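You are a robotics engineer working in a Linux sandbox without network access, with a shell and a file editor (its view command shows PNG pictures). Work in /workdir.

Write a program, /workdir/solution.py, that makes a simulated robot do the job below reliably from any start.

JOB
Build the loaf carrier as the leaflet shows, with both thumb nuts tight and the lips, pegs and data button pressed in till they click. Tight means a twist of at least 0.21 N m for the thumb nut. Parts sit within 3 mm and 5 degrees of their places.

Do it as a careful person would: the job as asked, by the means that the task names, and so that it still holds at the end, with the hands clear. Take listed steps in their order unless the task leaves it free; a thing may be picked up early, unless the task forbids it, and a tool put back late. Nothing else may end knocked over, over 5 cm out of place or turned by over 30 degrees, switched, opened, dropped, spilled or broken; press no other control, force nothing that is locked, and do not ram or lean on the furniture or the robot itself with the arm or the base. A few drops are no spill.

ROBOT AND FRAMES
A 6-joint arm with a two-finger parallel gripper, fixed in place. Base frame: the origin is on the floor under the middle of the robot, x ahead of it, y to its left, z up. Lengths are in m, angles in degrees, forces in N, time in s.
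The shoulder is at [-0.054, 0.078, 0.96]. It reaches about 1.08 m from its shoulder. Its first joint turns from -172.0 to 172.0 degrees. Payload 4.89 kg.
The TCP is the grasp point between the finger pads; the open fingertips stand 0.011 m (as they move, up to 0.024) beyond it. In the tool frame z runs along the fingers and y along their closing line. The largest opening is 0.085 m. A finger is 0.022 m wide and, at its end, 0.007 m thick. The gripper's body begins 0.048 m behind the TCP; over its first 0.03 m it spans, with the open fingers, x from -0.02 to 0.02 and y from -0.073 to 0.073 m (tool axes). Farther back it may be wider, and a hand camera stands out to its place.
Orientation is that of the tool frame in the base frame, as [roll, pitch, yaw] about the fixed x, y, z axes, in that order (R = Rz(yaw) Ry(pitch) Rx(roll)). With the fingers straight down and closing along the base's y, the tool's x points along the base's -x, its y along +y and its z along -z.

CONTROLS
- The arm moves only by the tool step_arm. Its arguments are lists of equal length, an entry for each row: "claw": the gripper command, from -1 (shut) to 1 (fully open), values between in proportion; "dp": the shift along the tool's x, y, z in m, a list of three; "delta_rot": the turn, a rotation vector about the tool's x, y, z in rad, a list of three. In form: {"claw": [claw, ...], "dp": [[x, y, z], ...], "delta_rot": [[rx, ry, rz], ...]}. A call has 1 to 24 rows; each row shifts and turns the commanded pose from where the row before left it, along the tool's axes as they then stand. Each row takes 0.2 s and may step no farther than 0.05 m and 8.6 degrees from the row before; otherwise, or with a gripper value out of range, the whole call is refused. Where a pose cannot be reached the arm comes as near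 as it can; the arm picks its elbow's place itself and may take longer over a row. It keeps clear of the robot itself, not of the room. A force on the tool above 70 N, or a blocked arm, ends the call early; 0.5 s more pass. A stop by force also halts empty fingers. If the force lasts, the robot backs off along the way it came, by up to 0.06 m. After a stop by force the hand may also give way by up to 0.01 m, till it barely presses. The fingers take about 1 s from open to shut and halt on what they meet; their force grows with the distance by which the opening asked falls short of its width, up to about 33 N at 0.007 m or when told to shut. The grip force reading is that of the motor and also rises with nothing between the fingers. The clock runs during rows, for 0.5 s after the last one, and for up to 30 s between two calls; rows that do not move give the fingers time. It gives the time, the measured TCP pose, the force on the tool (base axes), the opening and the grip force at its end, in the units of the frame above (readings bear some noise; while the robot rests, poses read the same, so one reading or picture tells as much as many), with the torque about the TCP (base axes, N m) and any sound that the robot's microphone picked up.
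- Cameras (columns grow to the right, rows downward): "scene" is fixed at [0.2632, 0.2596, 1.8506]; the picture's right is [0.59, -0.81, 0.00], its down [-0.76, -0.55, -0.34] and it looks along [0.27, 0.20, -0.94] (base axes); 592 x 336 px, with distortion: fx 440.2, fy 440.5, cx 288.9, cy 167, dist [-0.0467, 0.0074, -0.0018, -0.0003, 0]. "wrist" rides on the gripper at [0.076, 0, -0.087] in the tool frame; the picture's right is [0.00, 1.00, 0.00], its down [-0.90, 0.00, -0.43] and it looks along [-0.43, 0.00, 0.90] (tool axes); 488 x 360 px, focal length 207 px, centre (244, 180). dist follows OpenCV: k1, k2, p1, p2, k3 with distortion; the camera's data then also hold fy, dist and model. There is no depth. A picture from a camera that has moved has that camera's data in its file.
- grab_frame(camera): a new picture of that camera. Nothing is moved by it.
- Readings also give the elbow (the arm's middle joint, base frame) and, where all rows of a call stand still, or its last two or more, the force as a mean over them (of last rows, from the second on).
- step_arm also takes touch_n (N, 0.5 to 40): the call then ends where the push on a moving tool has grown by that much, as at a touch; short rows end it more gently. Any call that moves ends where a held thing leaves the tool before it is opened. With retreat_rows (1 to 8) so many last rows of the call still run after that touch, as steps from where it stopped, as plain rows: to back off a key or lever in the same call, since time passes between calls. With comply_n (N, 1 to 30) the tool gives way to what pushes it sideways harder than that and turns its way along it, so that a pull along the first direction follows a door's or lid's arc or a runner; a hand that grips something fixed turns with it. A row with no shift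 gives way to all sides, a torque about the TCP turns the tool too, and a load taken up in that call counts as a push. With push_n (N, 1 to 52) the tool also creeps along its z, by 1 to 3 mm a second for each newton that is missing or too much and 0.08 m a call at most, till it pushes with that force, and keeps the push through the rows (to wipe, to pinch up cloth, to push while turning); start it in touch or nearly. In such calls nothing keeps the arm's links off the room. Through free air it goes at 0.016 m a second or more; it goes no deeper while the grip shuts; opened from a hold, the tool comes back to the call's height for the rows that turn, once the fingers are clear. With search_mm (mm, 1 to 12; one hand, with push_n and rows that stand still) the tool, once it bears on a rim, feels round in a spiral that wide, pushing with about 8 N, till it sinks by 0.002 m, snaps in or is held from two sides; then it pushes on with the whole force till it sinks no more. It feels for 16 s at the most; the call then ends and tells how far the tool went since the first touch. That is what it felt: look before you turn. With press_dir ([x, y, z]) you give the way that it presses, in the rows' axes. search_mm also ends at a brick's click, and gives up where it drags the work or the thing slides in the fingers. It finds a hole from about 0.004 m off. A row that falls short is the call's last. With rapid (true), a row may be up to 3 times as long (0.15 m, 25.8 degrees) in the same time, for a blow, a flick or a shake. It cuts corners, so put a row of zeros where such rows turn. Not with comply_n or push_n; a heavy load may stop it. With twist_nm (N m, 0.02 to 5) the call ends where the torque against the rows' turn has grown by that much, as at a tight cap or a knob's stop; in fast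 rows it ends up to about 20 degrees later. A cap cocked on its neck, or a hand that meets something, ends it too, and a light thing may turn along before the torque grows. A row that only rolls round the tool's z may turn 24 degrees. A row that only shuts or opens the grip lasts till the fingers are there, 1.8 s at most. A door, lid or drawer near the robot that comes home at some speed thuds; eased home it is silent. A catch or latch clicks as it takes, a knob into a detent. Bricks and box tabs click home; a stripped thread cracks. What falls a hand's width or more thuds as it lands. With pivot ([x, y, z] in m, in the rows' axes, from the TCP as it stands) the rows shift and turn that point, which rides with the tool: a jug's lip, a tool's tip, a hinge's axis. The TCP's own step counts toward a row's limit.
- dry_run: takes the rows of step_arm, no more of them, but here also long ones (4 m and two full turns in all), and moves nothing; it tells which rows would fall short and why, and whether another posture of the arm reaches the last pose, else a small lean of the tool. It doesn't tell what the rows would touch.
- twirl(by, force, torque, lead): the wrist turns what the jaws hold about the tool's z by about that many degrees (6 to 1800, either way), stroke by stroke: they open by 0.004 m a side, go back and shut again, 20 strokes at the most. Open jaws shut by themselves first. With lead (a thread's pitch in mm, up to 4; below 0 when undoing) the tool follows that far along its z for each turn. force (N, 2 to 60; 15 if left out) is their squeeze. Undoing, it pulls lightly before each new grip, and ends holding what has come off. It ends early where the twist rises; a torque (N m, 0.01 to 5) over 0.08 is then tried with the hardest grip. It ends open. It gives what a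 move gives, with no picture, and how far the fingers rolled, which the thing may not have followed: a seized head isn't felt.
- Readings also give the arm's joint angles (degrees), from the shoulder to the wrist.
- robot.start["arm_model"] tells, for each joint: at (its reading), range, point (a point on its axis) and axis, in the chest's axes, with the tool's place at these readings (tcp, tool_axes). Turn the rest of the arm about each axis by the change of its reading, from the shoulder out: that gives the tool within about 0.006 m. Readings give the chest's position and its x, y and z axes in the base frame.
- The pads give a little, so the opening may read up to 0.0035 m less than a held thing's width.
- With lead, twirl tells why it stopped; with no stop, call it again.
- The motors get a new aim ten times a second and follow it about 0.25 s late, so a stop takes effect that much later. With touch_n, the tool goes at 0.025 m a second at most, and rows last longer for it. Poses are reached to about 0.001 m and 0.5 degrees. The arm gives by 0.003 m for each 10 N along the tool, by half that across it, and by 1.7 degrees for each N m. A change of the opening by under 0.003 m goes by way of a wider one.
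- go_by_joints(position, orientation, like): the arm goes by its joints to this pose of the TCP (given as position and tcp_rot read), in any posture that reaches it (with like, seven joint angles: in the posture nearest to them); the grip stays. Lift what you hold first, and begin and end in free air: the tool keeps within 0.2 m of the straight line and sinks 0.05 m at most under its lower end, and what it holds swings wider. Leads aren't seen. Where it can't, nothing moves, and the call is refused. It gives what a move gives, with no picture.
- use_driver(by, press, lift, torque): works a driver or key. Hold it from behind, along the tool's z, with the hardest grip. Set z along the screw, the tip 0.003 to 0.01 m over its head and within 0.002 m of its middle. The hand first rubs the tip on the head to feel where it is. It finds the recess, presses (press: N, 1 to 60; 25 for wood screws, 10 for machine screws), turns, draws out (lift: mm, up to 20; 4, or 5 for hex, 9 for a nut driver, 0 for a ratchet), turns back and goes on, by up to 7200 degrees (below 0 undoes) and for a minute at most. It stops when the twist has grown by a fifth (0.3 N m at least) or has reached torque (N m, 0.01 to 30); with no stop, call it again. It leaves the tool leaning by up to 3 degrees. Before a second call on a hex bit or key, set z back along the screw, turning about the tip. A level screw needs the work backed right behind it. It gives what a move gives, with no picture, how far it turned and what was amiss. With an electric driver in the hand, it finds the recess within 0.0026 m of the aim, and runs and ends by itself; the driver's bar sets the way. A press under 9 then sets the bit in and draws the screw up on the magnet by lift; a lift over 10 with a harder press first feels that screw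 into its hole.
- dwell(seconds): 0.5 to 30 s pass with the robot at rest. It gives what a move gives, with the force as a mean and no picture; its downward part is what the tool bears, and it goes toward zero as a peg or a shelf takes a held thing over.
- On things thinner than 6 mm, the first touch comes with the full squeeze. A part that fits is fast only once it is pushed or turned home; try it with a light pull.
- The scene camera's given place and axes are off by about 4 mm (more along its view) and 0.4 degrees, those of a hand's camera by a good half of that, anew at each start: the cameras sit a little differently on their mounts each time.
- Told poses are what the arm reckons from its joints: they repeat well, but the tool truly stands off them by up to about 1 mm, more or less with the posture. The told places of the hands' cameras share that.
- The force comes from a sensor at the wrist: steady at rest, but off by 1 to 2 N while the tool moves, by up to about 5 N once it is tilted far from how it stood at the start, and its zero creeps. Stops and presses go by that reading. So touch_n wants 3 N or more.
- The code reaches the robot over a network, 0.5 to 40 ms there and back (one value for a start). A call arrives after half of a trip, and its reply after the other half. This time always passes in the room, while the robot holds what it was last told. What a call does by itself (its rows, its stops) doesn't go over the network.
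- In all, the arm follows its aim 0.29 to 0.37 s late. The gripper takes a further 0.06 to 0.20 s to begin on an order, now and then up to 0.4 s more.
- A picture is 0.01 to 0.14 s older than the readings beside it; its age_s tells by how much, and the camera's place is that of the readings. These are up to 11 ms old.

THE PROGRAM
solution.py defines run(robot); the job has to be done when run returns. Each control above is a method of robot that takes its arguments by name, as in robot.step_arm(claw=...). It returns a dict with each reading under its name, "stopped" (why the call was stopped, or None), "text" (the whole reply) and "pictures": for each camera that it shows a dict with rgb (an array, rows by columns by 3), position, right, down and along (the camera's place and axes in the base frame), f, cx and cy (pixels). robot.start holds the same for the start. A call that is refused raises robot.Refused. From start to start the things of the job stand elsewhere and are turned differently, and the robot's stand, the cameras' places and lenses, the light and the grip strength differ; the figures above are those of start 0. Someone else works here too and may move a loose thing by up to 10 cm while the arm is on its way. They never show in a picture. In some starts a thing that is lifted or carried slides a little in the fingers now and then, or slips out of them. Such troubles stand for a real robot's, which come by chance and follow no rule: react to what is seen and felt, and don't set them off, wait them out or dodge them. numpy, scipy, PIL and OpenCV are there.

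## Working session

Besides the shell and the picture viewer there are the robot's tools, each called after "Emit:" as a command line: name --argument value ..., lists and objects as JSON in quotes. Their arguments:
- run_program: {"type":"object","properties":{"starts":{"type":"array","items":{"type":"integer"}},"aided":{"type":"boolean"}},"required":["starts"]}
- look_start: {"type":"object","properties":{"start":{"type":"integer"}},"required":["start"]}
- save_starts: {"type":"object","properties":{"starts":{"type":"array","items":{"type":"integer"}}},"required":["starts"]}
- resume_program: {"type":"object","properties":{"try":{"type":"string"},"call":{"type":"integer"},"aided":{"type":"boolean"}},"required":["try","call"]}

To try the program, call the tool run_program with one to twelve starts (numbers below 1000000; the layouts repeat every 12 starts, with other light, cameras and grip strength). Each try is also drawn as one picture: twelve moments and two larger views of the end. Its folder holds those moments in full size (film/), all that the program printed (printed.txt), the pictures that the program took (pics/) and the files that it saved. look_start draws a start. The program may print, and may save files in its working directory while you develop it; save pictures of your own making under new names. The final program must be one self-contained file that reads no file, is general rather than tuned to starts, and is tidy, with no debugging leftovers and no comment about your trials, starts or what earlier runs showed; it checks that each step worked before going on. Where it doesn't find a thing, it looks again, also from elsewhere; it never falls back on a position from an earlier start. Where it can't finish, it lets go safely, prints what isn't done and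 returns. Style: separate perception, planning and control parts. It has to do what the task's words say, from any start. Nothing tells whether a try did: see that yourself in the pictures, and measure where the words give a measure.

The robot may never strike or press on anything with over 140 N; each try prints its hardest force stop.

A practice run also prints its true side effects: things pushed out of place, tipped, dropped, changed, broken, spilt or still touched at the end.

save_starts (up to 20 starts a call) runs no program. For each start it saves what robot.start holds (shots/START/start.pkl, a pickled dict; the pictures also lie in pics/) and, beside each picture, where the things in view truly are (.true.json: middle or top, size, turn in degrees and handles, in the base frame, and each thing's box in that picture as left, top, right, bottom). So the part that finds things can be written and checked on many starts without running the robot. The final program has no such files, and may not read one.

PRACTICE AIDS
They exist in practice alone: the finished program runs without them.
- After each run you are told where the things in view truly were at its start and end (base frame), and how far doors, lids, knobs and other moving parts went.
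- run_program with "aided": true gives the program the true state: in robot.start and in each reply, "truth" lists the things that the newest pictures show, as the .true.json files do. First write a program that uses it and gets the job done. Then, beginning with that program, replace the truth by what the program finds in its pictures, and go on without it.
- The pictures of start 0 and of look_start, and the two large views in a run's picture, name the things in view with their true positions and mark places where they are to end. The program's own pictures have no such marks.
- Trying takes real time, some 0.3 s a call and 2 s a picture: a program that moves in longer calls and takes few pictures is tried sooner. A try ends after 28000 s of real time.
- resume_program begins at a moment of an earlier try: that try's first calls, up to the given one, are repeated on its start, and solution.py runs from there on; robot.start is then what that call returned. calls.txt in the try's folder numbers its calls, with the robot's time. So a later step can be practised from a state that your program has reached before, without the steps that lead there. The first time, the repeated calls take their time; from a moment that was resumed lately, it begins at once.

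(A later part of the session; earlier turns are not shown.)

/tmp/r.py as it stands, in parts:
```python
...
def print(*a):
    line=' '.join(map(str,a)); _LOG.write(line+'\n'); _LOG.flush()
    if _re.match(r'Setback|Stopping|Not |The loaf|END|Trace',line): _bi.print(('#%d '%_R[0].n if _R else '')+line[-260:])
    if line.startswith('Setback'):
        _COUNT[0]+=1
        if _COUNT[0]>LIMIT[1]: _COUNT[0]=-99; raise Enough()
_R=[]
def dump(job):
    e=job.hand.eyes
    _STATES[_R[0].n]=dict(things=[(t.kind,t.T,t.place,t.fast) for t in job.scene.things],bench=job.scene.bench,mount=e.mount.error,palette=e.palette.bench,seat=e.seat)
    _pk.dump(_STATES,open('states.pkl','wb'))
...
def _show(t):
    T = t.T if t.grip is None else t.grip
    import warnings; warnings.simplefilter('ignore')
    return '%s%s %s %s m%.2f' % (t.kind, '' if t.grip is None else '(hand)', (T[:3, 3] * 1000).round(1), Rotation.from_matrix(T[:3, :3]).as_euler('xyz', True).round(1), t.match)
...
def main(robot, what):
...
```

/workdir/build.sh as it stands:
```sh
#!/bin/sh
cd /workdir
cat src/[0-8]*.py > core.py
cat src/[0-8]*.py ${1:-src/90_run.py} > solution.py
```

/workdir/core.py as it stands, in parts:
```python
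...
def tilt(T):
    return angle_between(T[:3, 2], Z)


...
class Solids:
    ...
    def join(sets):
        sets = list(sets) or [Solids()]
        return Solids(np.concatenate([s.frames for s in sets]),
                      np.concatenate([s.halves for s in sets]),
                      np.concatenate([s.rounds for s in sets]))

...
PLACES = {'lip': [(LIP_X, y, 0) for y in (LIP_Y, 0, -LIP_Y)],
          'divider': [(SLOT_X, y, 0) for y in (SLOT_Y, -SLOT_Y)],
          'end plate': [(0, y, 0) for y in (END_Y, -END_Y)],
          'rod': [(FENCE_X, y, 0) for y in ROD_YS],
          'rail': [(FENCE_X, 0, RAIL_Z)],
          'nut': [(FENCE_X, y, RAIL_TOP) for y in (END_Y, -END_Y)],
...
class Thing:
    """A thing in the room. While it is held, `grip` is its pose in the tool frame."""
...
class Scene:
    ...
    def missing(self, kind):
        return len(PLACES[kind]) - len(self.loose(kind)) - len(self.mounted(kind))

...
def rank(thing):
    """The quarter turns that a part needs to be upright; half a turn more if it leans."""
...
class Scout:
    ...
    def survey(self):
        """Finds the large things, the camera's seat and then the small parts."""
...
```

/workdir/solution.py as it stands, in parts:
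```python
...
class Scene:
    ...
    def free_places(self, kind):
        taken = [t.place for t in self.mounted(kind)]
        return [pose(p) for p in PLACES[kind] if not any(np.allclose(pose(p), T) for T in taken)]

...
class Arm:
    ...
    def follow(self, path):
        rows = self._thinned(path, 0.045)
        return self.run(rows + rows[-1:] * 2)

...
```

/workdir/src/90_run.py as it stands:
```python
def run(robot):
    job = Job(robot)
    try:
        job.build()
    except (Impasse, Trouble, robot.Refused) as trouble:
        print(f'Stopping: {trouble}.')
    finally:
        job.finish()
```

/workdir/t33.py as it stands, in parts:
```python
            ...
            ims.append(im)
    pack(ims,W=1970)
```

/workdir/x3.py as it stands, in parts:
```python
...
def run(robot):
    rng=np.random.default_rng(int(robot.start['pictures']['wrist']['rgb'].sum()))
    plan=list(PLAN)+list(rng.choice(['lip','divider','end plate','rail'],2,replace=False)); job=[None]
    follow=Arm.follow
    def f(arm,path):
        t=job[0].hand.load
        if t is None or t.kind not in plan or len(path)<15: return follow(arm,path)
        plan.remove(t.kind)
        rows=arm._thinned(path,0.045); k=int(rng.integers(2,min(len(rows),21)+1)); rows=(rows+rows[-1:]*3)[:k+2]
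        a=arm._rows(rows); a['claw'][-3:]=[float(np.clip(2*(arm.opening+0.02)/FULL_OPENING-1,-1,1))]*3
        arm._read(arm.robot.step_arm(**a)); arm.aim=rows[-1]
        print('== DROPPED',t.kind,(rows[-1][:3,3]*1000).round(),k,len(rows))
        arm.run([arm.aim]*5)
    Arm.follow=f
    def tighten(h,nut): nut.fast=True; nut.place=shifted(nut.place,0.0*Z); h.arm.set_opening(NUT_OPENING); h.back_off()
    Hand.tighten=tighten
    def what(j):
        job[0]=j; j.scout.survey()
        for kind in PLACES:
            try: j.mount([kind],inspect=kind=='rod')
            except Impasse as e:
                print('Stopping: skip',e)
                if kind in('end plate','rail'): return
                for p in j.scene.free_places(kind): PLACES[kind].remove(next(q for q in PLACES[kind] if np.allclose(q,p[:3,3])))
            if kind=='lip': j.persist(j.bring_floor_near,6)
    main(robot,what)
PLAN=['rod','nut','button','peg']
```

```bash
cd /workdir && A=$(ls runs | grep '^028'| tr '\n' ' '); B=$(ls runs | grep -E '^(022|021|023)'| tr '\n' ' '); (OMP_NUM_THREADS=1 python3 t33.py rod $A $B > /tmp/rod_new.txt 2>&1 &) ; sed -i 's/^    pack(ims,W=1970)/    if sys.argv[1]=="other": pack(ims,W=1970)/' t33.py; OMP_NUM_THREADS=1 timeout 560 python3 t33.py other $A | cut -c1-190; cut -c1-110 /tmp/rod_new.txt
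```

```text
01 125 divider 5.1s [500. 712. 797.] t1 m0.81    WAS  (2.0s)
01 225 end plate 29.4s [658. 295. 822.] t8 m0.43    WAS  (21.7s)
01 494 nut 4.0s [ 615. -181.  750.] t19 m0.43    WAS nut [693.6 247.6 880.4] [ 0. -0. 3.8] m0.73
01 547 button 2.4s     WAS  (1.9s)
01 617 peg 1.6s [552. 446. 750.] t90 m0.69    WAS peg [552.4 456.6 749.9] [94.7 90. 0. ] m0.69
09 59 lip 2.6s [655. 452. 747.] t0 m0.89    WAS lip [654.8 452. 739.1] [-0. -0. 1.9] m0.89 (2.5s)
09 224 end plate 40.8s     WAS  (31.9s)
10 134 divider 2.1s [516. 625. 746.] t90 m0.62    WAS divider [520.2 655.8 745.8] [90. -0. -8.3] m0.62 (1.8s)
10 453 rail 2.6s [466. 426. 756.] t0 m0.95    WAS rail [466.3 426.3 751.7] [ 0. 0. -0.1] m0.95 (5.9s)
10 501 nut 3.7s [465. 681. 750.] t180 m0.39    WAS nut [695.2 225.8 880.5] [ 0. -0. 0.8] m0.80 (3.1s)
10 579 button 1.0s [687. 412. 768.] t0 m0.68    WAS button [687.1 411.8 763.6] [0. 0. 0.] m0.68 (4.2s)
10 624 peg 1.4s [653. 430. 774.] t0 m0.76    WAS peg [652.6 430.1 763.8] [-0. 0. -0.3] m0.76 (3.8s)
12 57 lip 1.7s [633. 500. 748.] t0 m0.92    WAS lip [633.4 500.2 739.8] [ 0. -0. 53.9] m0.92 (2.0s)
12 443 rail 2.8s [557. 375. 756.] t0 m0.95    WAS rail [557.2 375.3 751.8] [ 0. 0. -0.2] m0.95 (5.5s)
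12 495 nut 1.1s [759. 254. 766.] t0 m0.70    WAS nut [758.8 254.4 756.3] [ 0. -0. 3.2] m0.70 (2.5s)
14 55 lip 2.0s [648. 530. 746.] t90 m0.80    WAS lip [655.4 528.1 746.4] [-13.2 -90. 0. ] m0.80 (2.7s)
14 297 divider 20.4s [698. 678. 756.] t91 m0.73    WAS divider [667. 681.9 756.1] [ 91.1 -15.5 83.3] m0.73 (19.4s)
14 703 nut 4.3s [555. 259. 755.] t90 m0.37    WAS  (4.2s)
14 840 button 0.5s [ 673. -170.  751.] t180 m0.80    WAS button [ 672.8 -170.5 756. ] [-180. 0. -180.] m0.80
14 916 peg 3.5s [872. 192. 758.] t180 m0.50    WAS peg [871.7 192. 768.1] [180. 0. 180.] m0.50 (3.6s)
16 201 nut 0.7s [795. 247. 748.] t0 m0.78    WAS nut [795.4 247.3 738.6] [-0. -0. -2.1] m0.78
16 308 end plate 3.3s [525. 800. 764.] t90 m0.51    WAS end plate [583.3 800.2 763.9] [ 90. 0. -89.5] m0.51 | peg [479.4 256.5 749.9] [
16 450 end plate 2.2s [832. -62. 747.] t90 m0.93    WAS end plate [887.3 -80.4 746.8] [-90. 0. 71.] m0.93 (2.4s)
17 138 end plate 9.5s [593. 363. 797.] t0 m0.85 | [948. 497. 748.] t90 m0.49    WAS end plate [593.1 362.9 738.6] [0. 0. 1.4] m0.85 (9.2s)
17 415 rail 14.6s     WAS  (13.1s)
18 104 divider 2.9s [565. 464. 777.] t90 m0.73    WAS divider [562.4 495.6 777.2] [90. 0. 5.5] m0.73 (3.0s)
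18 285 end plate 21.7s [610. 730. 812.] t0 m0.46 | [629. 936. 806.] t90 m0.37 | [647. 977. 798.] t0 m0.34    WAS end plate [611.9 730. 744. ] [ 0. 0. -0.] m0.74
18 476 peg 3.7s [623. 180. 757.] t180 m0.42    WAS  (2.6s)
18 738 nut 2.4s [ 972. -190.  760.] t100 m0.44    WAS nut [ 963.5 -185.6 761.8] [180. 80.4 153. ] m0.44 (2.1s)
01 327 rod 2.1s [525.  25. 762.] t90 m0.59 | [ 914. -201.  746.] t90 m0.51    WAS rod [467.2 27. 761.9] [ 1.9 
10 258 rod 3.6s [ 661. 1047.  746.] t90 m0.66 | [656. 241. 763.] t90 m0.44    WAS 
12 259 rod 4.7s [703.  75. 762.] t90 m0.59 | [717. 103. 813.] t15 m0.33    WAS  (3.6s)
14 451 rod 4.6s [709. 571. 763.] t90 m0.62 | [679. 553. 763.] t90 m0.49    WAS rod [652.8 555.3 762.6] [-15.6 
17 204 rod 4.2s [ 515. -132.  746.] t90 m0.58 | [ 504. -131.  762.] t90 m0.47    WAS rod [ 572.7 -131. 746. ] 
18 353 rod 4.0s [595. 188. 746.] t90 m0.51    WAS rod [624.8 138.5 755.9] [-0. 0. 0.] m0.59 | peg [546.9 189.4
12 503 rod 5.0s [690. 521. 763.] t90 m0.61 | [ 613. 1007.  760.] t75 m0.51    WAS rod [719.4 802.9 761.8] [ -0
12 525 rod 4.9s [711. 543. 763.] t71 m0.65 | [682. 520. 763.] t90 m0.52    WAS rod [719.3 723.3 761.5] [ -0.2 
15 310 rod 4.1s [867. 377. 746.] t90 m0.70    WAS rod [771.7 752.2 761.6] [ -0.2 -90. 0. ] m0.82
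15 332 rod 0.6s     WAS rod [ 960.4 -249.9 745.7] [ 0.3 -90. 0. ] m0.60
19 377 rod 3.5s [743. 307. 746.] t90 m0.53    WAS rod [718.8 751.8 761.8] [ -0. -90. 0.] m0.79 (1.6s)
19 399 rod 3.3s [743. 307. 746.] t90 m0.57 | [950.  81. 746.] t90 m0.57    WAS rod [752.3 249.6 745.4] [-83.6 
19 503 rod 1.8s [ 735. -112.  746.] t90 m0.63 | [ 724. -104.  762.] t90 m0.35    WAS rod [955.1 29. 745.5] [-8
23 354 rod 4.4s [777. 421. 746.] t90 m0.62 | [637. 534. 762.] t90 m0.42    WAS rod [689.8 722.4 761.8] [ 0. -9
23 376 rod 4.9s [777. 422. 746.] t90 m0.69 | [747. 297. 746.] t90 m0.54    WAS rod [667. 681.8 761.7] [ 0.1 -9
22 254 rod 1.3s [625.  22. 813.] t0 m0.65    WAS rod [625.9 22.8 755.9] [-0. -0. 0.1] m0.65Traceback (most recent call last):
  File "/workdir/t33.py", line 29, in <module>
    v=nearest_views(V,out[0].middle,1)[0] if out else V[-3]
      ~~~~~~~~~~~~~~~~~~~~~~~~~~~~~~~~^^^
IndexError: list index out of range
```

```bash
cd /workdir && (OMP_NUM_THREADS=1 timeout 560 python3 fake.py 13 > /tmp/f13.txt 2>&1 &); OMP_NUM_THREADS=1 timeout 560 python3 fake.py 20 > /tmp/f20.txt 2>&1; sleep 20; tail -5 /tmp/f13.txt /tmp/f20.txt
```

```text
tail: option used in invalid context -- 5
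```

```bash
cd /workdir && for f in /tmp/f13.txt /tmp/f20.txt; do tail -n 4 $f | cut -c1-200; done; cat > x4.py <<'EOF'
# survey only
def run(robot):
    def what(j):
        j.scout.survey(); dump(j)
        R=_R[0]
        out=[]
        for k in PLACES:
            if j.scene.missing(k): out.append('MISSING %s'%k)
        for t in j.scene.things:
            if t.kind in('rest',): continue
            if t.match<0.6 and t.kind not in('floor','rod rack','plate rack','end plate') or rank(t)%1 if t.kind in PLACES else False: out.append(_show(t))
        print('END '+' | '.join(out))
        for t in j.scene.things: print(' thing '+_show(t))
    main(robot,what)
EOF
cat devrun.py x4.py > /tmp/r.py; ./build.sh /tmp/r.py
```

```text
#490 The loaf carrier is built.
#496 The loaf carrier is built.
```

Emit:
run_program --starts '[120,121,122,123,124,125,126,127,128,129,130,131]' --aided true

```text
start 120: the program ran to its end; ended at 97 s after 36 calls; force stops 0; side effects: none; picture: runs/029_start120/film.png
truly, at the start (base frame, m): carrier floor middle [0.656, 0.44, 0.819], turned -89.0 degrees; end plate middle [0.66, 0.81, 0.802], turned -90.0 degrees; divider middle [0.49, 0.81, 0.787], turned -90.0 degrees; end plate middle [0.66, 0.73, 0.802], turned -90.0 degrees; divider middle [0.49, 0.73, 0.787], turned -90.0 degrees; fence rod middle [0.615, 0.138, 0.814], turned -90.0 degrees; fence rod middle [0.615, 0.08, 0.814], turned -90.0 degrees; fence rod middle [0.615, 0.022, 0.814], turned -90.0 degrees; fence rod middle [0.675, 0.138, 0.814], turned -90.0 degrees; fence rod middle [0.675, 0.08, 0.814], turned -90.0 degrees; fence rod middle [0.675, 0.022, 0.814], turned -90.0 degrees; top rail middle [0.455, 0.425, 0.756], turned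 -90.0 degrees; lip strip middle [0.399, 0.695, 0.748], turned -87.0 degrees; lip strip middle [0.486, 0.655, 0.748], turned 2.0 degrees; lip strip middle [0.52, 0.299, 0.748], turned 75.0 degrees; thumb nut middle [0.419, 0.415, 0.749], turned -143.0 degrees
truly, at the end (base frame, m): carrier floor middle [0.656, 0.44, 0.819], turned -89.0 degrees; end plate middle [0.66, 0.81, 0.802], turned -90.0 degrees; divider middle [0.49, 0.81, 0.787], turned -90.0 degrees; end plate middle [0.66, 0.73, 0.802], turned -90.0 degrees; divider middle [0.49, 0.73, 0.787], turned -90.0 degrees; fence rod middle [0.615, 0.138, 0.814], turned -90.0 degrees; fence rod middle [0.615, 0.08, 0.814], turned -90.0 degrees; fence rod middle [0.615, 0.022, 0.814], turned -90.0 degrees; fence rod middle [0.675, 0.138, 0.814], turned -90.0 degrees; fence rod middle [0.675, 0.08, 0.814], turned -90.0 degrees; fence rod middle [0.675, 0.022, 0.814], turned -90.0 degrees; top rail middle [0.455, 0.425, 0.756], turned -90.0 degrees; lip strip middle [0.399, 0.695, 0.748], turned -87.0 degrees; lip strip middle [0.486, 0.655, 0.748], turned 2.0 degrees; lip strip middle [0.52, 0.299, 0.748], turned 75.0 degrees; thumb nut middle [0.419, 0.415, 0.749], turned -143.0 degrees
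#35 END 
#36 Not mounted and fast: 3 x lip, 2 x divider, 2 x end plate, 6 x rod, 1 x rail, 2 x nut, 1 x button, 2 x peg.
#36 END t97 calls 36

start 121: the program ran to its end; ended at 98 s after 37 calls; force stops 0; side effects: none; picture: runs/029_start121/film.png
truly, at the start (base frame, m): carrier floor middle [0.752, 0.402, 0.819], turned -89.0 degrees; end plate middle [0.76, 0.76, 0.802], turned -90.0 degrees; divider middle [0.59, 0.76, 0.787], turned -90.0 degrees; end plate middle [0.76, 0.68, 0.802], turned -90.0 degrees; divider middle [0.59, 0.68, 0.787], turned -90.0 degrees; fence rod middle [0.715, 0.088, 0.814], turned -90.0 degrees; fence rod middle [0.715, 0.03, 0.814], turned -90.0 degrees; fence rod middle [0.715, -0.028, 0.814], turned -90.0 degrees; fence rod middle [0.775, 0.088, 0.814], turned -90.0 degrees; fence rod middle [0.775, 0.03, 0.814], turned -90.0 degrees; fence rod middle [0.775, -0.028, 0.814], turned -90.0 degrees; top rail middle [0.555, 0.375, 0.756], turned -90.0 degrees; lip strip middle [0.623, 0.502, 0.748], turned -87.0 degrees; lip strip middle [0.883, 0.588, 0.748], turned -84.0 degrees; lip strip middle [0.85, 0.216, 0.748], turned 82.0 degrees; thumb nut middle [0.703, -0.106, 0.749], turned -62.0 degrees
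truly, at the end (base frame, m): carrier floor middle [0.752, 0.402, 0.819], turned -89.0 degrees; end plate middle [0.76, 0.76, 0.802], turned -90.0 degrees; divider middle [0.59, 0.76, 0.787], turned -90.0 degrees; end plate middle [0.76, 0.68, 0.802], turned -90.0 degrees; divider middle [0.59, 0.68, 0.787], turned -90.0 degrees; fence rod middle [0.715, 0.088, 0.814], turned -90.0 degrees; fence rod middle [0.715, 0.03, 0.814], turned -90.0 degrees; fence rod middle [0.715, -0.028, 0.814], turned -90.0 degrees; fence rod middle [0.775, 0.088, 0.814], turned -90.0 degrees; fence rod middle [0.775, 0.03, 0.814], turned -90.0 degrees; fence rod middle [0.775, -0.028, 0.814], turned -90.0 degrees; top rail middle [0.555, 0.375, 0.756], turned -90.0 degrees; lip strip middle [0.623, 0.502, 0.748], turned -87.0 degrees; lip strip middle [0.883, 0.588, 0.748], turned -84.0 degrees; lip strip middle [0.85, 0.216, 0.748], turned 82.0 degrees; thumb nut middle [0.703, -0.106, 0.749], turned -62.0 degrees
#36 END peg [819.1  66.4 749.8] [-16.1  90.    0. ] m0.55
#37 Not mounted and fast: 3 x lip, 2 x divider, 2 x end plate, 6 x rod, 1 x rail, 2 x nut, 1 x button, 2 x peg.
#37 END t98 calls 37

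start 122: the program ran to its end; ended at 97 s after 36 calls; force stops 0; side effects: none; picture: runs/029_start122/film.png
truly, at the start (base frame, m): carrier floor middle [0.65, 0.425, 0.819], turned -90.0 degrees; end plate middle [0.66, 0.81, 0.802], turned -90.0 degrees; divider middle [0.49, 0.81, 0.787], turned -90.0 degrees; end plate middle [0.66, 0.73, 0.802], turned -90.0 degrees; divider middle [0.49, 0.73, 0.787], turned -90.0 degrees; fence rod middle [0.615, 0.138, 0.814], turned -90.0 degrees; fence rod middle [0.615, 0.08, 0.814], turned -90.0 degrees; fence rod middle [0.615, 0.022, 0.814], turned -90.0 degrees; fence rod middle [0.675, 0.138, 0.814], turned -90.0 degrees; fence rod middle [0.675, 0.08, 0.814], turned -90.0 degrees; fence rod middle [0.675, 0.022, 0.814], turned -90.0 degrees; top rail middle [0.455, 0.425, 0.756], turned -90.0 degrees; lip strip middle [0.497, 0.901, 0.748], turned -53.0 degrees; lip strip middle [0.612, 0.652, 0.748], turned -177.0 degrees; lip strip middle [0.67, 0.183, 0.748], turned 159.0 degrees; thumb nut middle [0.623, -0.019, 0.749], turned -115.0 degrees
truly, at the end (base frame, m): carrier floor middle [0.65, 0.425, 0.819], turned -90.0 degrees; end plate middle [0.66, 0.81, 0.802], turned -90.0 degrees; divider middle [0.49, 0.81, 0.787], turned -90.0 degrees; end plate middle [0.66, 0.73, 0.802], turned -90.0 degrees; divider middle [0.49, 0.73, 0.787], turned -90.0 degrees; fence rod middle [0.615, 0.138, 0.814], turned -90.0 degrees; fence rod middle [0.615, 0.08, 0.814], turned -90.0 degrees; fence rod middle [0.615, 0.022, 0.814], turned -90.0 degrees; fence rod middle [0.675, 0.138, 0.814], turned -90.0 degrees; fence rod middle [0.675, 0.08, 0.814], turned -90.0 degrees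; fence rod middle [0.675, 0.022, 0.814], turned -90.0 degrees; top rail middle [0.455, 0.425, 0.756], turned -90.0 degrees; lip strip middle [0.497, 0.901, 0.748], turned -53.0 degrees; lip strip middle [0.612, 0.652, 0.748], turned -177.0 degrees; lip strip middle [0.67, 0.183, 0.748], turned 159.0 degrees; thumb nut middle [0.623, -0.019, 0.749], turned -115.0 degrees
#35 END 
#36 Not mounted and fast: 3 x lip, 2 x divider, 2 x end plate, 6 x rod, 1 x rail, 2 x nut, 1 x button, 2 x peg.
#36 END t97 calls 36

start 123: the program ran to its end; ended at 94 s after 36 calls; force stops 0; side effects: none; picture: runs/029_start123/film.png
truly, at the start (base frame, m): carrier floor middle [0.713, 0.359, 0.819], turned -89.0 degrees; end plate middle [0.71, 0.76, 0.802], turned -90.0 degrees; divider middle [0.54, 0.76, 0.787], turned -90.0 degrees; end plate middle [0.71, 0.68, 0.802], turned -90.0 degrees; divider middle [0.54, 0.68, 0.787], turned -90.0 degrees; fence rod middle [0.665, 0.088, 0.814], turned -90.0 degrees; fence rod middle [0.665, 0.03, 0.814], turned -90.0 degrees; fence rod middle [0.665, -0.028, 0.814], turned -90.0 degrees; fence rod middle [0.725, 0.088, 0.814], turned -90.0 degrees; fence rod middle [0.725, 0.03, 0.814], turned -90.0 degrees; fence rod middle [0.725, -0.028, 0.814], turned -90.0 degrees; top rail middle [0.505, 0.375, 0.756], turned -90.0 degrees; lip strip middle [0.582, 0.522, 0.748], turned -112.0 degrees; lip strip middle [0.814, 0.225, 0.748], turned -91.0 degrees; lip strip middle [0.579, -0.127, 0.748], turned -38.0 degrees; thumb nut middle [0.544, 0.042, 0.765], turned -18.0 degrees
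truly, at the end (base frame, m): carrier floor middle [0.713, 0.359, 0.819], turned -89.0 degrees; end plate middle [0.71, 0.76, 0.802], turned -90.0 degrees; divider middle [0.54, 0.76, 0.787], turned -90.0 degrees; end plate middle [0.71, 0.68, 0.802], turned -90.0 degrees; divider middle [0.54, 0.68, 0.787], turned -90.0 degrees; fence rod middle [0.665, 0.088, 0.814], turned -90.0 degrees; fence rod middle [0.665, 0.03, 0.814], turned -90.0 degrees; fence rod middle [0.665, -0.028, 0.814], turned -90.0 degrees; fence rod middle [0.725, 0.088, 0.814], turned -90.0 degrees; fence rod middle [0.725, 0.03, 0.814], turned -90.0 degrees; fence rod middle [0.725, -0.028, 0.814], turned -90.0 degrees; top rail middle [0.505, 0.375, 0.756], turned -90.0 degrees; lip strip middle [0.582, 0.522, 0.748], turned -112.0 degrees; lip strip middle [0.814, 0.225, 0.748], turned -91.0 degrees; lip strip middle [0.579, -0.127, 0.748], turned -38.0 degrees; thumb nut middle [0.544, 0.042, 0.765], turned -18.0 degrees
#35 END rod [726.2  87.5 756. ] [ 0.  -0.  -0.1] m0.58
#36 Not mounted and fast: 3 x lip, 2 x divider, 2 x end plate, 6 x rod, 1 x rail, 2 x nut, 1 x button, 2 x peg.
#36 END t94 calls 36

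start 124: the program ran to its end; ended at 96 s after 36 calls; force stops 0; side effects: none; picture: runs/029_start124/film.png
truly, at the start (base frame, m): carrier floor middle [0.75, 0.375, 0.819], turned -90.0 degrees; end plate middle [0.76, 0.76, 0.802], turned -90.0 degrees; divider middle [0.59, 0.76, 0.787], turned -90.0 degrees; end plate middle [0.76, 0.68, 0.802], turned -90.0 degrees; divider middle [0.59, 0.68, 0.787], turned -90.0 degrees; fence rod middle [0.715, 0.088, 0.814], turned -90.0 degrees; fence rod middle [0.715, 0.03, 0.814], turned -90.0 degrees; fence rod middle [0.715, -0.028, 0.814], turned -90.0 degrees; fence rod middle [0.775, 0.088, 0.814], turned -90.0 degrees; fence rod middle [0.775, 0.03, 0.814], turned -90.0 degrees; fence rod middle [0.775, -0.028, 0.814], turned -90.0 degrees; top rail middle [0.555, 0.375, 0.756], turned -90.0 degrees; lip strip middle [0.628, 0.617, 0.748], turned 169.0 degrees; lip strip middle [0.617, 0.415, 0.748], turned -66.0 degrees; lip strip middle [0.926, 0.126, 0.748], turned -1.0 degrees; thumb nut middle [0.82, -0.063, 0.749], turned 0.0 degrees
truly, at the end (base frame, m): carrier floor middle [0.75, 0.375, 0.819], turned -90.0 degrees; end plate middle [0.76, 0.76, 0.802], turned -90.0 degrees; divider middle [0.59, 0.76, 0.787], turned -90.0 degrees; end plate middle [0.76, 0.68, 0.802], turned -90.0 degrees; divider middle [0.59, 0.68, 0.787], turned -90.0 degrees; fence rod middle [0.715, 0.088, 0.814], turned -90.0 degrees; fence rod middle [0.715, 0.03, 0.814], turned -90.0 degrees; fence rod middle [0.715, -0.028, 0.814], turned -90.0 degrees; fence rod middle [0.775, 0.088, 0.814], turned -90.0 degrees; fence rod middle [0.775, 0.03, 0.814], turned -90.0 degrees; fence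 rod middle [0.775, -0.028, 0.814], turned -90.0 degrees; top rail middle [0.555, 0.375, 0.756], turned -90.0 degrees; lip strip middle [0.628, 0.617, 0.748], turned 169.0 degrees; lip strip middle [0.617, 0.415, 0.748], turned -66.0 degrees; lip strip middle [0.926, 0.126, 0.748], turned -1.0 degrees; thumb nut middle [0.82, -0.063, 0.749], turned 0.0 degrees
#35 END 
#36 Not mounted and fast: 3 x lip, 2 x divider, 2 x end plate, 6 x rod, 1 x rail, 2 x nut, 1 x button, 2 x peg.
#36 END t96 calls 36

start 125: the program ran to its end; ended at 94 s after 36 calls; force stops 0; side effects: none; picture: runs/029_start125/film.png
truly, at the start (base frame, m): carrier floor middle [0.654, 0.462, 0.819], turned -91.0 degrees; end plate middle [0.66, 0.81, 0.802], turned -90.0 degrees; divider middle [0.49, 0.81, 0.787], turned -90.0 degrees; end plate middle [0.66, 0.73, 0.802], turned -90.0 degrees; divider middle [0.49, 0.73, 0.787], turned -90.0 degrees; fence rod middle [0.615, 0.138, 0.814], turned -90.0 degrees; fence rod middle [0.615, 0.08, 0.814], turned -90.0 degrees; fence rod middle [0.615, 0.022, 0.814], turned -90.0 degrees; fence rod middle [0.675, 0.138, 0.814], turned -90.0 degrees; fence rod middle [0.675, 0.08, 0.814], turned -90.0 degrees; fence rod middle [0.675, 0.022, 0.814], turned -90.0 degrees; top rail middle [0.455, 0.425, 0.756], turned -90.0 degrees; lip strip middle [0.522, 0.603, 0.748], turned -83.0 degrees; lip strip middle [0.546, 0.328, 0.748], turned -84.0 degrees; lip strip middle [0.838, 0.094, 0.748], turned -50.0 degrees; thumb nut middle [0.508, 0.072, 0.765], turned -172.0 degrees
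truly, at the end (base frame, m): carrier floor middle [0.654, 0.462, 0.819], turned -91.0 degrees; end plate middle [0.66, 0.81, 0.802], turned -90.0 degrees; divider middle [0.49, 0.81, 0.787], turned -90.0 degrees; end plate middle [0.66, 0.73, 0.802], turned -90.0 degrees; divider middle [0.49, 0.73, 0.787], turned -90.0 degrees; fence rod middle [0.615, 0.138, 0.814], turned -90.0 degrees; fence rod middle [0.615, 0.08, 0.814], turned -90.0 degrees; fence rod middle [0.615, 0.022, 0.814], turned -90.0 degrees; fence rod middle [0.675, 0.138, 0.814], turned -90.0 degrees; fence rod middle [0.675, 0.08, 0.814], turned -90.0 degrees; fence rod middle [0.675, 0.022, 0.814], turned -90.0 degrees; top rail middle [0.455, 0.425, 0.756], turned -90.0 degrees; lip strip middle [0.522, 0.603, 0.748], turned -83.0 degrees; lip strip middle [0.546, 0.328, 0.748], turned -84.0 degrees; lip strip middle [0.838, 0.094, 0.748], turned -50.0 degrees; thumb nut middle [0.508, 0.072, 0.765], turned -172.0 degrees
#35 END 
#36 Not mounted and fast: 3 x lip, 2 x divider, 2 x end plate, 6 x rod, 1 x rail, 2 x nut, 1 x button, 2 x peg.
#36 END t94 calls 36

start 126: the program ran to its end; ended at 122 s after 47 calls; force stops 0; side effects: none; picture: runs/029_start126/film.png
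truly, at the start (base frame, m): carrier floor middle [0.75, 0.406, 0.819], turned -89.0 degrees; end plate middle [0.76, 0.81, 0.802], turned -90.0 degrees; divider middle [0.59, 0.81, 0.787], turned -90.0 degrees; end plate middle [0.76, 0.73, 0.802], turned -90.0 degrees; divider middle [0.59, 0.73, 0.787], turned -90.0 degrees; fence rod middle [0.715, 0.138, 0.814], turned -90.0 degrees; fence rod middle [0.715, 0.08, 0.814], turned -90.0 degrees; fence rod middle [0.715, 0.022, 0.814], turned -90.0 degrees; fence rod middle [0.775, 0.138, 0.814], turned -90.0 degrees; fence rod middle [0.775, 0.08, 0.814], turned -90.0 degrees; fence rod middle [0.775, 0.022, 0.814], turned -90.0 degrees; top rail middle [0.555, 0.425, 0.756], turned -90.0 degrees; lip strip middle [0.836, 0.648, 0.748], turned 176.0 degrees; lip strip middle [0.852, 0.442, 0.748], turned 95.0 degrees; lip strip middle [0.617, 0.55, 0.748], turned -81.0 degrees; thumb nut middle [0.553, -0.015, 0.752], turned -57.0 degrees
truly, at the end (base frame, m): carrier floor middle [0.75, 0.406, 0.819], turned -89.0 degrees; end plate middle [0.76, 0.81, 0.802], turned -90.0 degrees; divider middle [0.59, 0.81, 0.787], turned -90.0 degrees; end plate middle [0.76, 0.73, 0.802], turned -90.0 degrees; divider middle [0.59, 0.73, 0.787], turned -90.0 degrees; fence rod middle [0.715, 0.138, 0.814], turned -90.0 degrees; fence rod middle [0.715, 0.08, 0.814], turned -90.0 degrees; fence rod middle [0.715, 0.022, 0.814], turned -90.0 degrees; fence rod middle [0.775, 0.138, 0.814], turned -90.0 degrees; fence rod middle [0.775, 0.08, 0.814], turned -90.0 degrees; fence rod middle [0.775, 0.022, 0.814], turned -90.0 degrees; top rail middle [0.555, 0.425, 0.756], turned -90.0 degrees; lip strip middle [0.836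, 0.648, 0.748], turned 176.0 degrees; lip strip middle [0.852, 0.442, 0.748], turned 95.0 degrees; lip strip middle [0.617, 0.55, 0.748], turned -81.0 degrees; thumb nut middle [0.553, -0.015, 0.752], turned -57.0 degrees
#45 END nut [552.4  -8.8 743.6] [  0.   35.8 -82.7] m0.73
#47 Not mounted and fast: 3 x lip, 2 x divider, 2 x end plate, 6 x rod, 1 x rail, 2 x nut, 1 x button, 2 x peg.
#47 END t122 calls 47

start 127: the program ran to its end; ended at 98 s after 36 calls; force stops 0; side effects: none; picture: runs/029_start127/film.png
truly, at the start (base frame, m): carrier floor middle [0.65, 0.375, 0.819], turned -90.0 degrees; end plate middle [0.66, 0.76, 0.802], turned -90.0 degrees; divider middle [0.49, 0.76, 0.787], turned -90.0 degrees; end plate middle [0.66, 0.68, 0.802], turned -90.0 degrees; divider middle [0.49, 0.68, 0.787], turned -90.0 degrees; fence rod middle [0.615, 0.088, 0.814], turned -90.0 degrees; fence rod middle [0.615, 0.03, 0.814], turned -90.0 degrees; fence rod middle [0.615, -0.028, 0.814], turned -90.0 degrees; fence rod middle [0.675, 0.088, 0.814], turned -90.0 degrees; fence rod middle [0.675, 0.03, 0.814], turned -90.0 degrees; fence rod middle [0.675, -0.028, 0.814], turned -90.0 degrees; top rail middle [0.455, 0.375, 0.756], turned -90.0 degrees; lip strip middle [0.532, 0.447, 0.748], turned 74.0 degrees; lip strip middle [0.406, 0.475, 0.748], turned 85.0 degrees; lip strip middle [0.529, -0.128, 0.748], turned 176.0 degrees; thumb nut middle [0.716, 0.06, 0.749], turned 133.0 degrees
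truly, at the end (base frame, m): carrier floor middle [0.65, 0.375, 0.819], turned -90.0 degrees; end plate middle [0.66, 0.76, 0.802], turned -90.0 degrees; divider middle [0.49, 0.76, 0.787], turned -90.0 degrees; end plate middle [0.66, 0.68, 0.802], turned -90.0 degrees; divider middle [0.49, 0.68, 0.787], turned -90.0 degrees; fence rod middle [0.615, 0.088, 0.814], turned -90.0 degrees; fence rod middle [0.615, 0.03, 0.814], turned -90.0 degrees; fence rod middle [0.615, -0.028, 0.814], turned -90.0 degrees; fence rod middle [0.675, 0.088, 0.814], turned -90.0 degrees; fence rod middle [0.675, 0.03, 0.814], turned -90.0 degrees; fence rod middle [0.675, -0.028, 0.814], turned -90.0 degrees; top rail middle [0.455, 0.375, 0.756], turned -90.0 degrees; lip strip middle [0.532, 0.447, 0.748], turned 74.0 degrees; lip strip middle [0.406, 0.475, 0.748], turned 85.0 degrees; lip strip middle [0.529, -0.128, 0.748], turned 176.0 degrees; thumb nut middle [0.716, 0.06, 0.749], turned 133.0 degrees
#35 END nut [657.2 134.6 739.4] [-0. -0. -0.] m0.58
#36 Not mounted and fast: 3 x lip, 2 x divider, 2 x end plate, 6 x rod, 1 x rail, 2 x nut, 1 x button, 2 x peg.
#36 END t98 calls 36

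start 128: the program ran to its end; ended at 105 s after 36 calls; force stops 0; side effects: none; picture: runs/029_start128/film.png
truly, at the start (base frame, m): carrier floor middle [0.634, 0.498, 0.819], turned -88.0 degrees; end plate middle [0.66, 0.86, 0.802], turned -90.0 degrees; divider middle [0.49, 0.86, 0.787], turned -90.0 degrees; end plate middle [0.66, 0.78, 0.802], turned -90.0 degrees; divider middle [0.49, 0.78, 0.787], turned -90.0 degrees; fence rod middle [0.615, 0.188, 0.814], turned -90.0 degrees; fence rod middle [0.615, 0.13, 0.814], turned -90.0 degrees; fence rod middle [0.615, 0.072, 0.814], turned -90.0 degrees; fence rod middle [0.675, 0.188, 0.814], turned -90.0 degrees; fence rod middle [0.675, 0.13, 0.814], turned -90.0 degrees; fence rod middle [0.675, 0.072, 0.814], turned -90.0 degrees; top rail middle [0.455, 0.475, 0.756], turned -90.0 degrees; lip strip middle [0.514, 0.541, 0.748], turned -98.0 degrees; lip strip middle [0.398, 0.597, 0.748], turned -74.0 degrees; lip strip middle [0.519, 0.366, 0.748], turned -69.0 degrees; thumb nut middle [0.449, 0.009, 0.749], turned -74.0 degrees
truly, at the end (base frame, m): carrier floor middle [0.634, 0.498, 0.819], turned -88.0 degrees; end plate middle [0.66, 0.86, 0.802], turned -90.0 degrees; divider middle [0.49, 0.86, 0.787], turned -90.0 degrees; end plate middle [0.66, 0.78, 0.802], turned -90.0 degrees; divider middle [0.49, 0.78, 0.787], turned -90.0 degrees; fence rod middle [0.615, 0.188, 0.814], turned -90.0 degrees; fence rod middle [0.615, 0.13, 0.814], turned -90.0 degrees; fence rod middle [0.615, 0.072, 0.814], turned -90.0 degrees; fence rod middle [0.675, 0.188, 0.814], turned -90.0 degrees; fence rod middle [0.675, 0.13, 0.814], turned -90.0 degrees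; fence rod middle [0.675, 0.072, 0.814], turned -90.0 degrees; top rail middle [0.455, 0.475, 0.756], turned -90.0 degrees; lip strip middle [0.514, 0.541, 0.748], turned -98.0 degrees; lip strip middle [0.398, 0.597, 0.748], turned -74.0 degrees; lip strip middle [0.519, 0.366, 0.748], turned -69.0 degrees; thumb nut middle [0.449, 0.009, 0.749], turned -74.0 degrees
#35 END lip [518.4 367.2 740. ] [-0.   0.  21.5] m0.60 | nut [449.3  10.  759.1] [-180.   -0. -180.] m0.57
#36 Not mounted and fast: 3 x lip, 2 x divider, 2 x end plate, 6 x rod, 1 x rail, 2 x nut, 1 x button, 2 x peg.
#36 END t105 calls 36

start 129: the program ran to its end; ended at 105 s after 37 calls; force stops 0; side effects: none; picture: runs/029_start129/film.png
truly, at the start (base frame, m): carrier floor middle [0.581, 0.119, 0.819], turned -90.0 degrees; end plate middle [0.61, 0.51, 0.802], turned -90.0 degrees; divider middle [0.44, 0.51, 0.787], turned -90.0 degrees; end plate middle [0.61, 0.43, 0.802], turned -90.0 degrees; divider middle [0.44, 0.43, 0.787], turned -90.0 degrees; fence rod middle [0.565, -0.162, 0.814], turned -90.0 degrees; fence rod middle [0.565, -0.22, 0.814], turned -90.0 degrees; fence rod middle [0.565, -0.278, 0.814], turned -90.0 degrees; fence rod middle [0.625, -0.162, 0.814], turned -90.0 degrees; fence rod middle [0.625, -0.22, 0.814], turned -90.0 degrees; fence rod middle [0.625, -0.278, 0.814], turned -90.0 degrees; top rail middle [0.405, 0.125, 0.756], turned -90.0 degrees; lip strip middle [0.655, 0.358, 0.748], turned -172.0 degrees; lip strip middle [0.462, 0.258, 0.748], turned -74.0 degrees; lip strip middle [0.356, 0.228, 0.748], turned 88.0 degrees; thumb nut middle [0.624, -0.121, 0.749], turned 179.0 degrees
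truly, at the end (base frame, m): carrier floor middle [0.581, 0.119, 0.819], turned -90.0 degrees; end plate middle [0.61, 0.51, 0.802], turned -90.0 degrees; divider middle [0.44, 0.51, 0.787], turned -90.0 degrees; end plate middle [0.61, 0.43, 0.802], turned -90.0 degrees; divider middle [0.44, 0.43, 0.787], turned -90.0 degrees; fence rod middle [0.565, -0.162, 0.814], turned -90.0 degrees; fence rod middle [0.565, -0.22, 0.814], turned -90.0 degrees; fence rod middle [0.565, -0.278, 0.814], turned -90.0 degrees; fence rod middle [0.625, -0.162, 0.814], turned -90.0 degrees; fence rod middle [0.625, -0.22, 0.814], turned -90.0 degrees; fence rod middle [0.625, -0.278, 0.814], turned -90.0 degrees; top rail middle [0.405, 0.125, 0.756], turned -90.0 degrees; lip strip middle [0.655, 0.358, 0.748], turned -172.0 degrees; lip strip middle [0.462, 0.258, 0.748], turned -74.0 degrees; thumb nut middle [0.624, -0.121, 0.749], turned 179.0 degrees; lifting peg middle [0.493, -0.363, 0.758], turned 107.0 degrees
#36 END 
#37 Not mounted and fast: 3 x lip, 2 x divider, 2 x end plate, 6 x rod, 1 x rail, 2 x nut, 1 x button, 2 x peg.
#37 END t105 calls 37

start 130: the program ran to its end; ended at 115 s after 45 calls; force stops 0; side effects: none; picture: runs/029_start130/film.png
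truly, at the start (base frame, m): carrier floor middle [0.628, 0.431, 0.819], turned -86.0 degrees; end plate middle [0.61, 0.81, 0.802], turned -90.0 degrees; divider middle [0.44, 0.81, 0.787], turned -90.0 degrees; end plate middle [0.61, 0.73, 0.802], turned -90.0 degrees; divider middle [0.44, 0.73, 0.787], turned -90.0 degrees; fence rod middle [0.565, 0.138, 0.814], turned -90.0 degrees; fence rod middle [0.565, 0.08, 0.814], turned -90.0 degrees; fence rod middle [0.565, 0.022, 0.814], turned -90.0 degrees; fence rod middle [0.625, 0.138, 0.814], turned -90.0 degrees; fence rod middle [0.625, 0.08, 0.814], turned -90.0 degrees; fence rod middle [0.625, 0.022, 0.814], turned -90.0 degrees; top rail middle [0.405, 0.425, 0.756], turned -90.0 degrees; lip strip middle [0.358, 0.613, 0.748], turned 85.0 degrees; lip strip middle [0.482, 0.406, 0.748], turned -132.0 degrees; lip strip middle [0.365, 0.139, 0.748], turned -72.0 degrees; thumb nut middle [0.459, 0.265, 0.749], turned -98.0 degrees
truly, at the end (base frame, m): carrier floor middle [0.628, 0.431, 0.819], turned -86.0 degrees; end plate middle [0.61, 0.81, 0.802], turned -90.0 degrees; divider middle [0.44, 0.81, 0.787], turned -90.0 degrees; end plate middle [0.61, 0.73, 0.802], turned -90.0 degrees; divider middle [0.44, 0.73, 0.787], turned -90.0 degrees; fence rod middle [0.565, 0.138, 0.814], turned -90.0 degrees; fence rod middle [0.565, 0.08, 0.814], turned -90.0 degrees; fence rod middle [0.565, 0.022, 0.814], turned -90.0 degrees; fence rod middle [0.625, 0.138, 0.814], turned -90.0 degrees; fence rod middle [0.625, 0.08, 0.814], turned -90.0 degrees; fence rod middle [0.625, 0.022, 0.814], turned -90.0 degrees; top rail middle [0.405, 0.425, 0.756], turned -90.0 degrees; lip strip middle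 [0.358, 0.613, 0.748], turned 85.0 degrees; lip strip middle [0.482, 0.406, 0.748], turned -132.0 degrees; thumb nut middle [0.459, 0.265, 0.749], turned -98.0 degrees; lifting peg middle [0.554, 0.174, 0.758], turned 81.0 degrees
#43 END rod [565.3  21.7 756. ] [-0. -0.  0.] m0.57 | rod [565.5  79.6 756. ] [-0. -0.  0.] m0.60 | rod [625.5  79.8 756. ] [ 0. -0.  0.] m0.57 | nut [365.5 291.5 741.9] [   0.    19.  -171.5] m0.64
#45 Not mounted and fast: 3 x lip, 2 x divider, 2 x end plate, 6 x rod, 1 x rail, 2 x nut, 1 x button, 2 x peg.
#45 END t115 calls 45

start 131: the program ran to its end; ended at 96 s after 36 calls; force stops 0; side effects: none; picture: runs/029_start131/film.png
truly, at the start (base frame, m): carrier floor middle [0.635, 0.37, 0.819], turned -90.0 degrees; end plate middle [0.61, 0.81, 0.802], turned -90.0 degrees; divider middle [0.44, 0.81, 0.787], turned -90.0 degrees; end plate middle [0.61, 0.73, 0.802], turned -90.0 degrees; divider middle [0.44, 0.73, 0.787], turned -90.0 degrees; fence rod middle [0.565, 0.138, 0.814], turned -90.0 degrees; fence rod middle [0.565, 0.08, 0.814], turned -90.0 degrees; fence rod middle [0.565, 0.022, 0.814], turned -90.0 degrees; fence rod middle [0.625, 0.138, 0.814], turned -90.0 degrees; fence rod middle [0.625, 0.08, 0.814], turned -90.0 degrees; fence rod middle [0.625, 0.022, 0.814], turned -90.0 degrees; top rail middle [0.405, 0.425, 0.756], turned -90.0 degrees; lip strip middle [0.502, 0.565, 0.748], turned 94.0 degrees; lip strip middle [0.464, 0.477, 0.748], turned -93.0 degrees; lip strip middle [0.531, 0.272, 0.748], turned -98.0 degrees; thumb nut middle [0.53, 0.377, 0.749], turned -157.0 degrees
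truly, at the end (base frame, m): carrier floor middle [0.635, 0.37, 0.819], turned -90.0 degrees; end plate middle [0.61, 0.81, 0.802], turned -90.0 degrees; divider middle [0.44, 0.81, 0.787], turned -90.0 degrees; end plate middle [0.61, 0.73, 0.802], turned -90.0 degrees; divider middle [0.44, 0.73, 0.787], turned -90.0 degrees; fence rod middle [0.565, 0.138, 0.814], turned -90.0 degrees; fence rod middle [0.565, 0.08, 0.814], turned -90.0 degrees; fence rod middle [0.565, 0.022, 0.814], turned -90.0 degrees; fence rod middle [0.625, 0.138, 0.814], turned -90.0 degrees; fence rod middle [0.625, 0.08, 0.814], turned -90.0 degrees; fence rod middle [0.625, 0.022, 0.814], turned -90.0 degrees; top rail middle [0.405, 0.425, 0.756], turned -90.0 degrees; lip strip middle [0.502, 0.565, 0.748], turned 94.0 degrees; lip strip middle [0.464, 0.477, 0.748], turned -93.0 degrees; lip strip middle [0.531, 0.272, 0.748], turned -98.0 degrees; thumb nut middle [0.53, 0.377, 0.749], turned -157.0 degrees
#35 END 
#36 Not mounted and fast: 3 x lip, 2 x divider, 2 x end plate, 6 x rod, 1 x rail, 2 x nut, 1 x button, 2 x peg.
#36 END t96 calls 36
```

```bash
cd /workdir && cat > t37.py <<'EOF'
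import pickle,sys,glob
from core import *
def load(p):
    S=pickle.load(open(p+'/states.pkl','rb')); s=S[min(S)]
    return [Thing(k,T) for k,T,*_ in s['things']]
for p in sorted(glob.glob('runs/%s_start*'%sys.argv[1])):
    n=int(p.split('start')[1]); A=load(p)
    refs=[q for q in glob.glob('runs/02[0-8]_start*') if int(q.split('start')[1])%12==n%12 and glob.glob(q+'/states.pkl') and q[5:8] not in('024','025','026','027')]
    out=[]
    Bs=[load(q) for q in refs]
    for t in A:
        d=sorted(min(np.linalg.norm(t.middle-u.middle)+0.0003*abs(tilt(t.T)-tilt(u.T)) for u in B if u.kind==t.kind) for B in Bs if any(u.kind==t.kind for u in B))
        if d[0]>0.003: out.append('%s %.0f %s'%(t.kind,d[0]*1000,(t.middle*1000).round()))
    print(n,len(A),len(refs),out)
EOF
python3 t37.py 029
```

```text
120 24 3 []
121 24 3 []
122 24 3 []
123 24 3 []
124 24 3 []
125 24 3 []
126 24 3 []
127 24 3 []
128 24 3 []
129 24 3 []
130 24 3 []
131 24 3 ['leaflet 3 [877. 413. 870.]']
```

```bash
cd /workdir && python3 - <<'EOF'
s=open('x3.py').read()
s=s.replace("plan=list(PLAN)+list(rng.choice(['lip','divider','end plate','rail'],2,replace=False))","plan=list(PLAN)+list(rng.choice(['nut','button','peg'],2,replace=False))+list(rng.choice(['divider','end plate','rail'],1,replace=False))")
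s=s.replace("min(len(rows),21)+1","min(len(rows),8)+1").replace("PLAN=['rod','nut','button','peg']","PLAN=['rod','rod','lip']")
s=s.replace("        plan.remove(t.kind)\n","        if t.kind in('rod','lip') and len(job[0].scene.free_places(t.kind))>plan.count(t.kind) and rng.random()<0.5: return follow(arm,path)\n        plan.remove(t.kind)\n")
s=s.replace("for p in j.scene.free_places(kind): PLACES[kind].remove(next(q for q in PLACES[kind] if np.allclose(q,p[:3,3])))","for p in j.scene.free_places(kind): PLACES[kind].remove(next(q for q in PLACES[kind] if np.allclose(q,p[:3,3])))\n                j.scene.things[:]=[t for t in j.scene.things if not(t.kind==kind and t.place is None and t.grip is None)]")
open('x3.py','w').write(s)
EOF
cat devrun.py x3.py > /tmp/r.py; ./build.sh /tmp/r.py; python3 -c "import ast;ast.parse(open('solution.py').read())"
```

```text
(no output)
```

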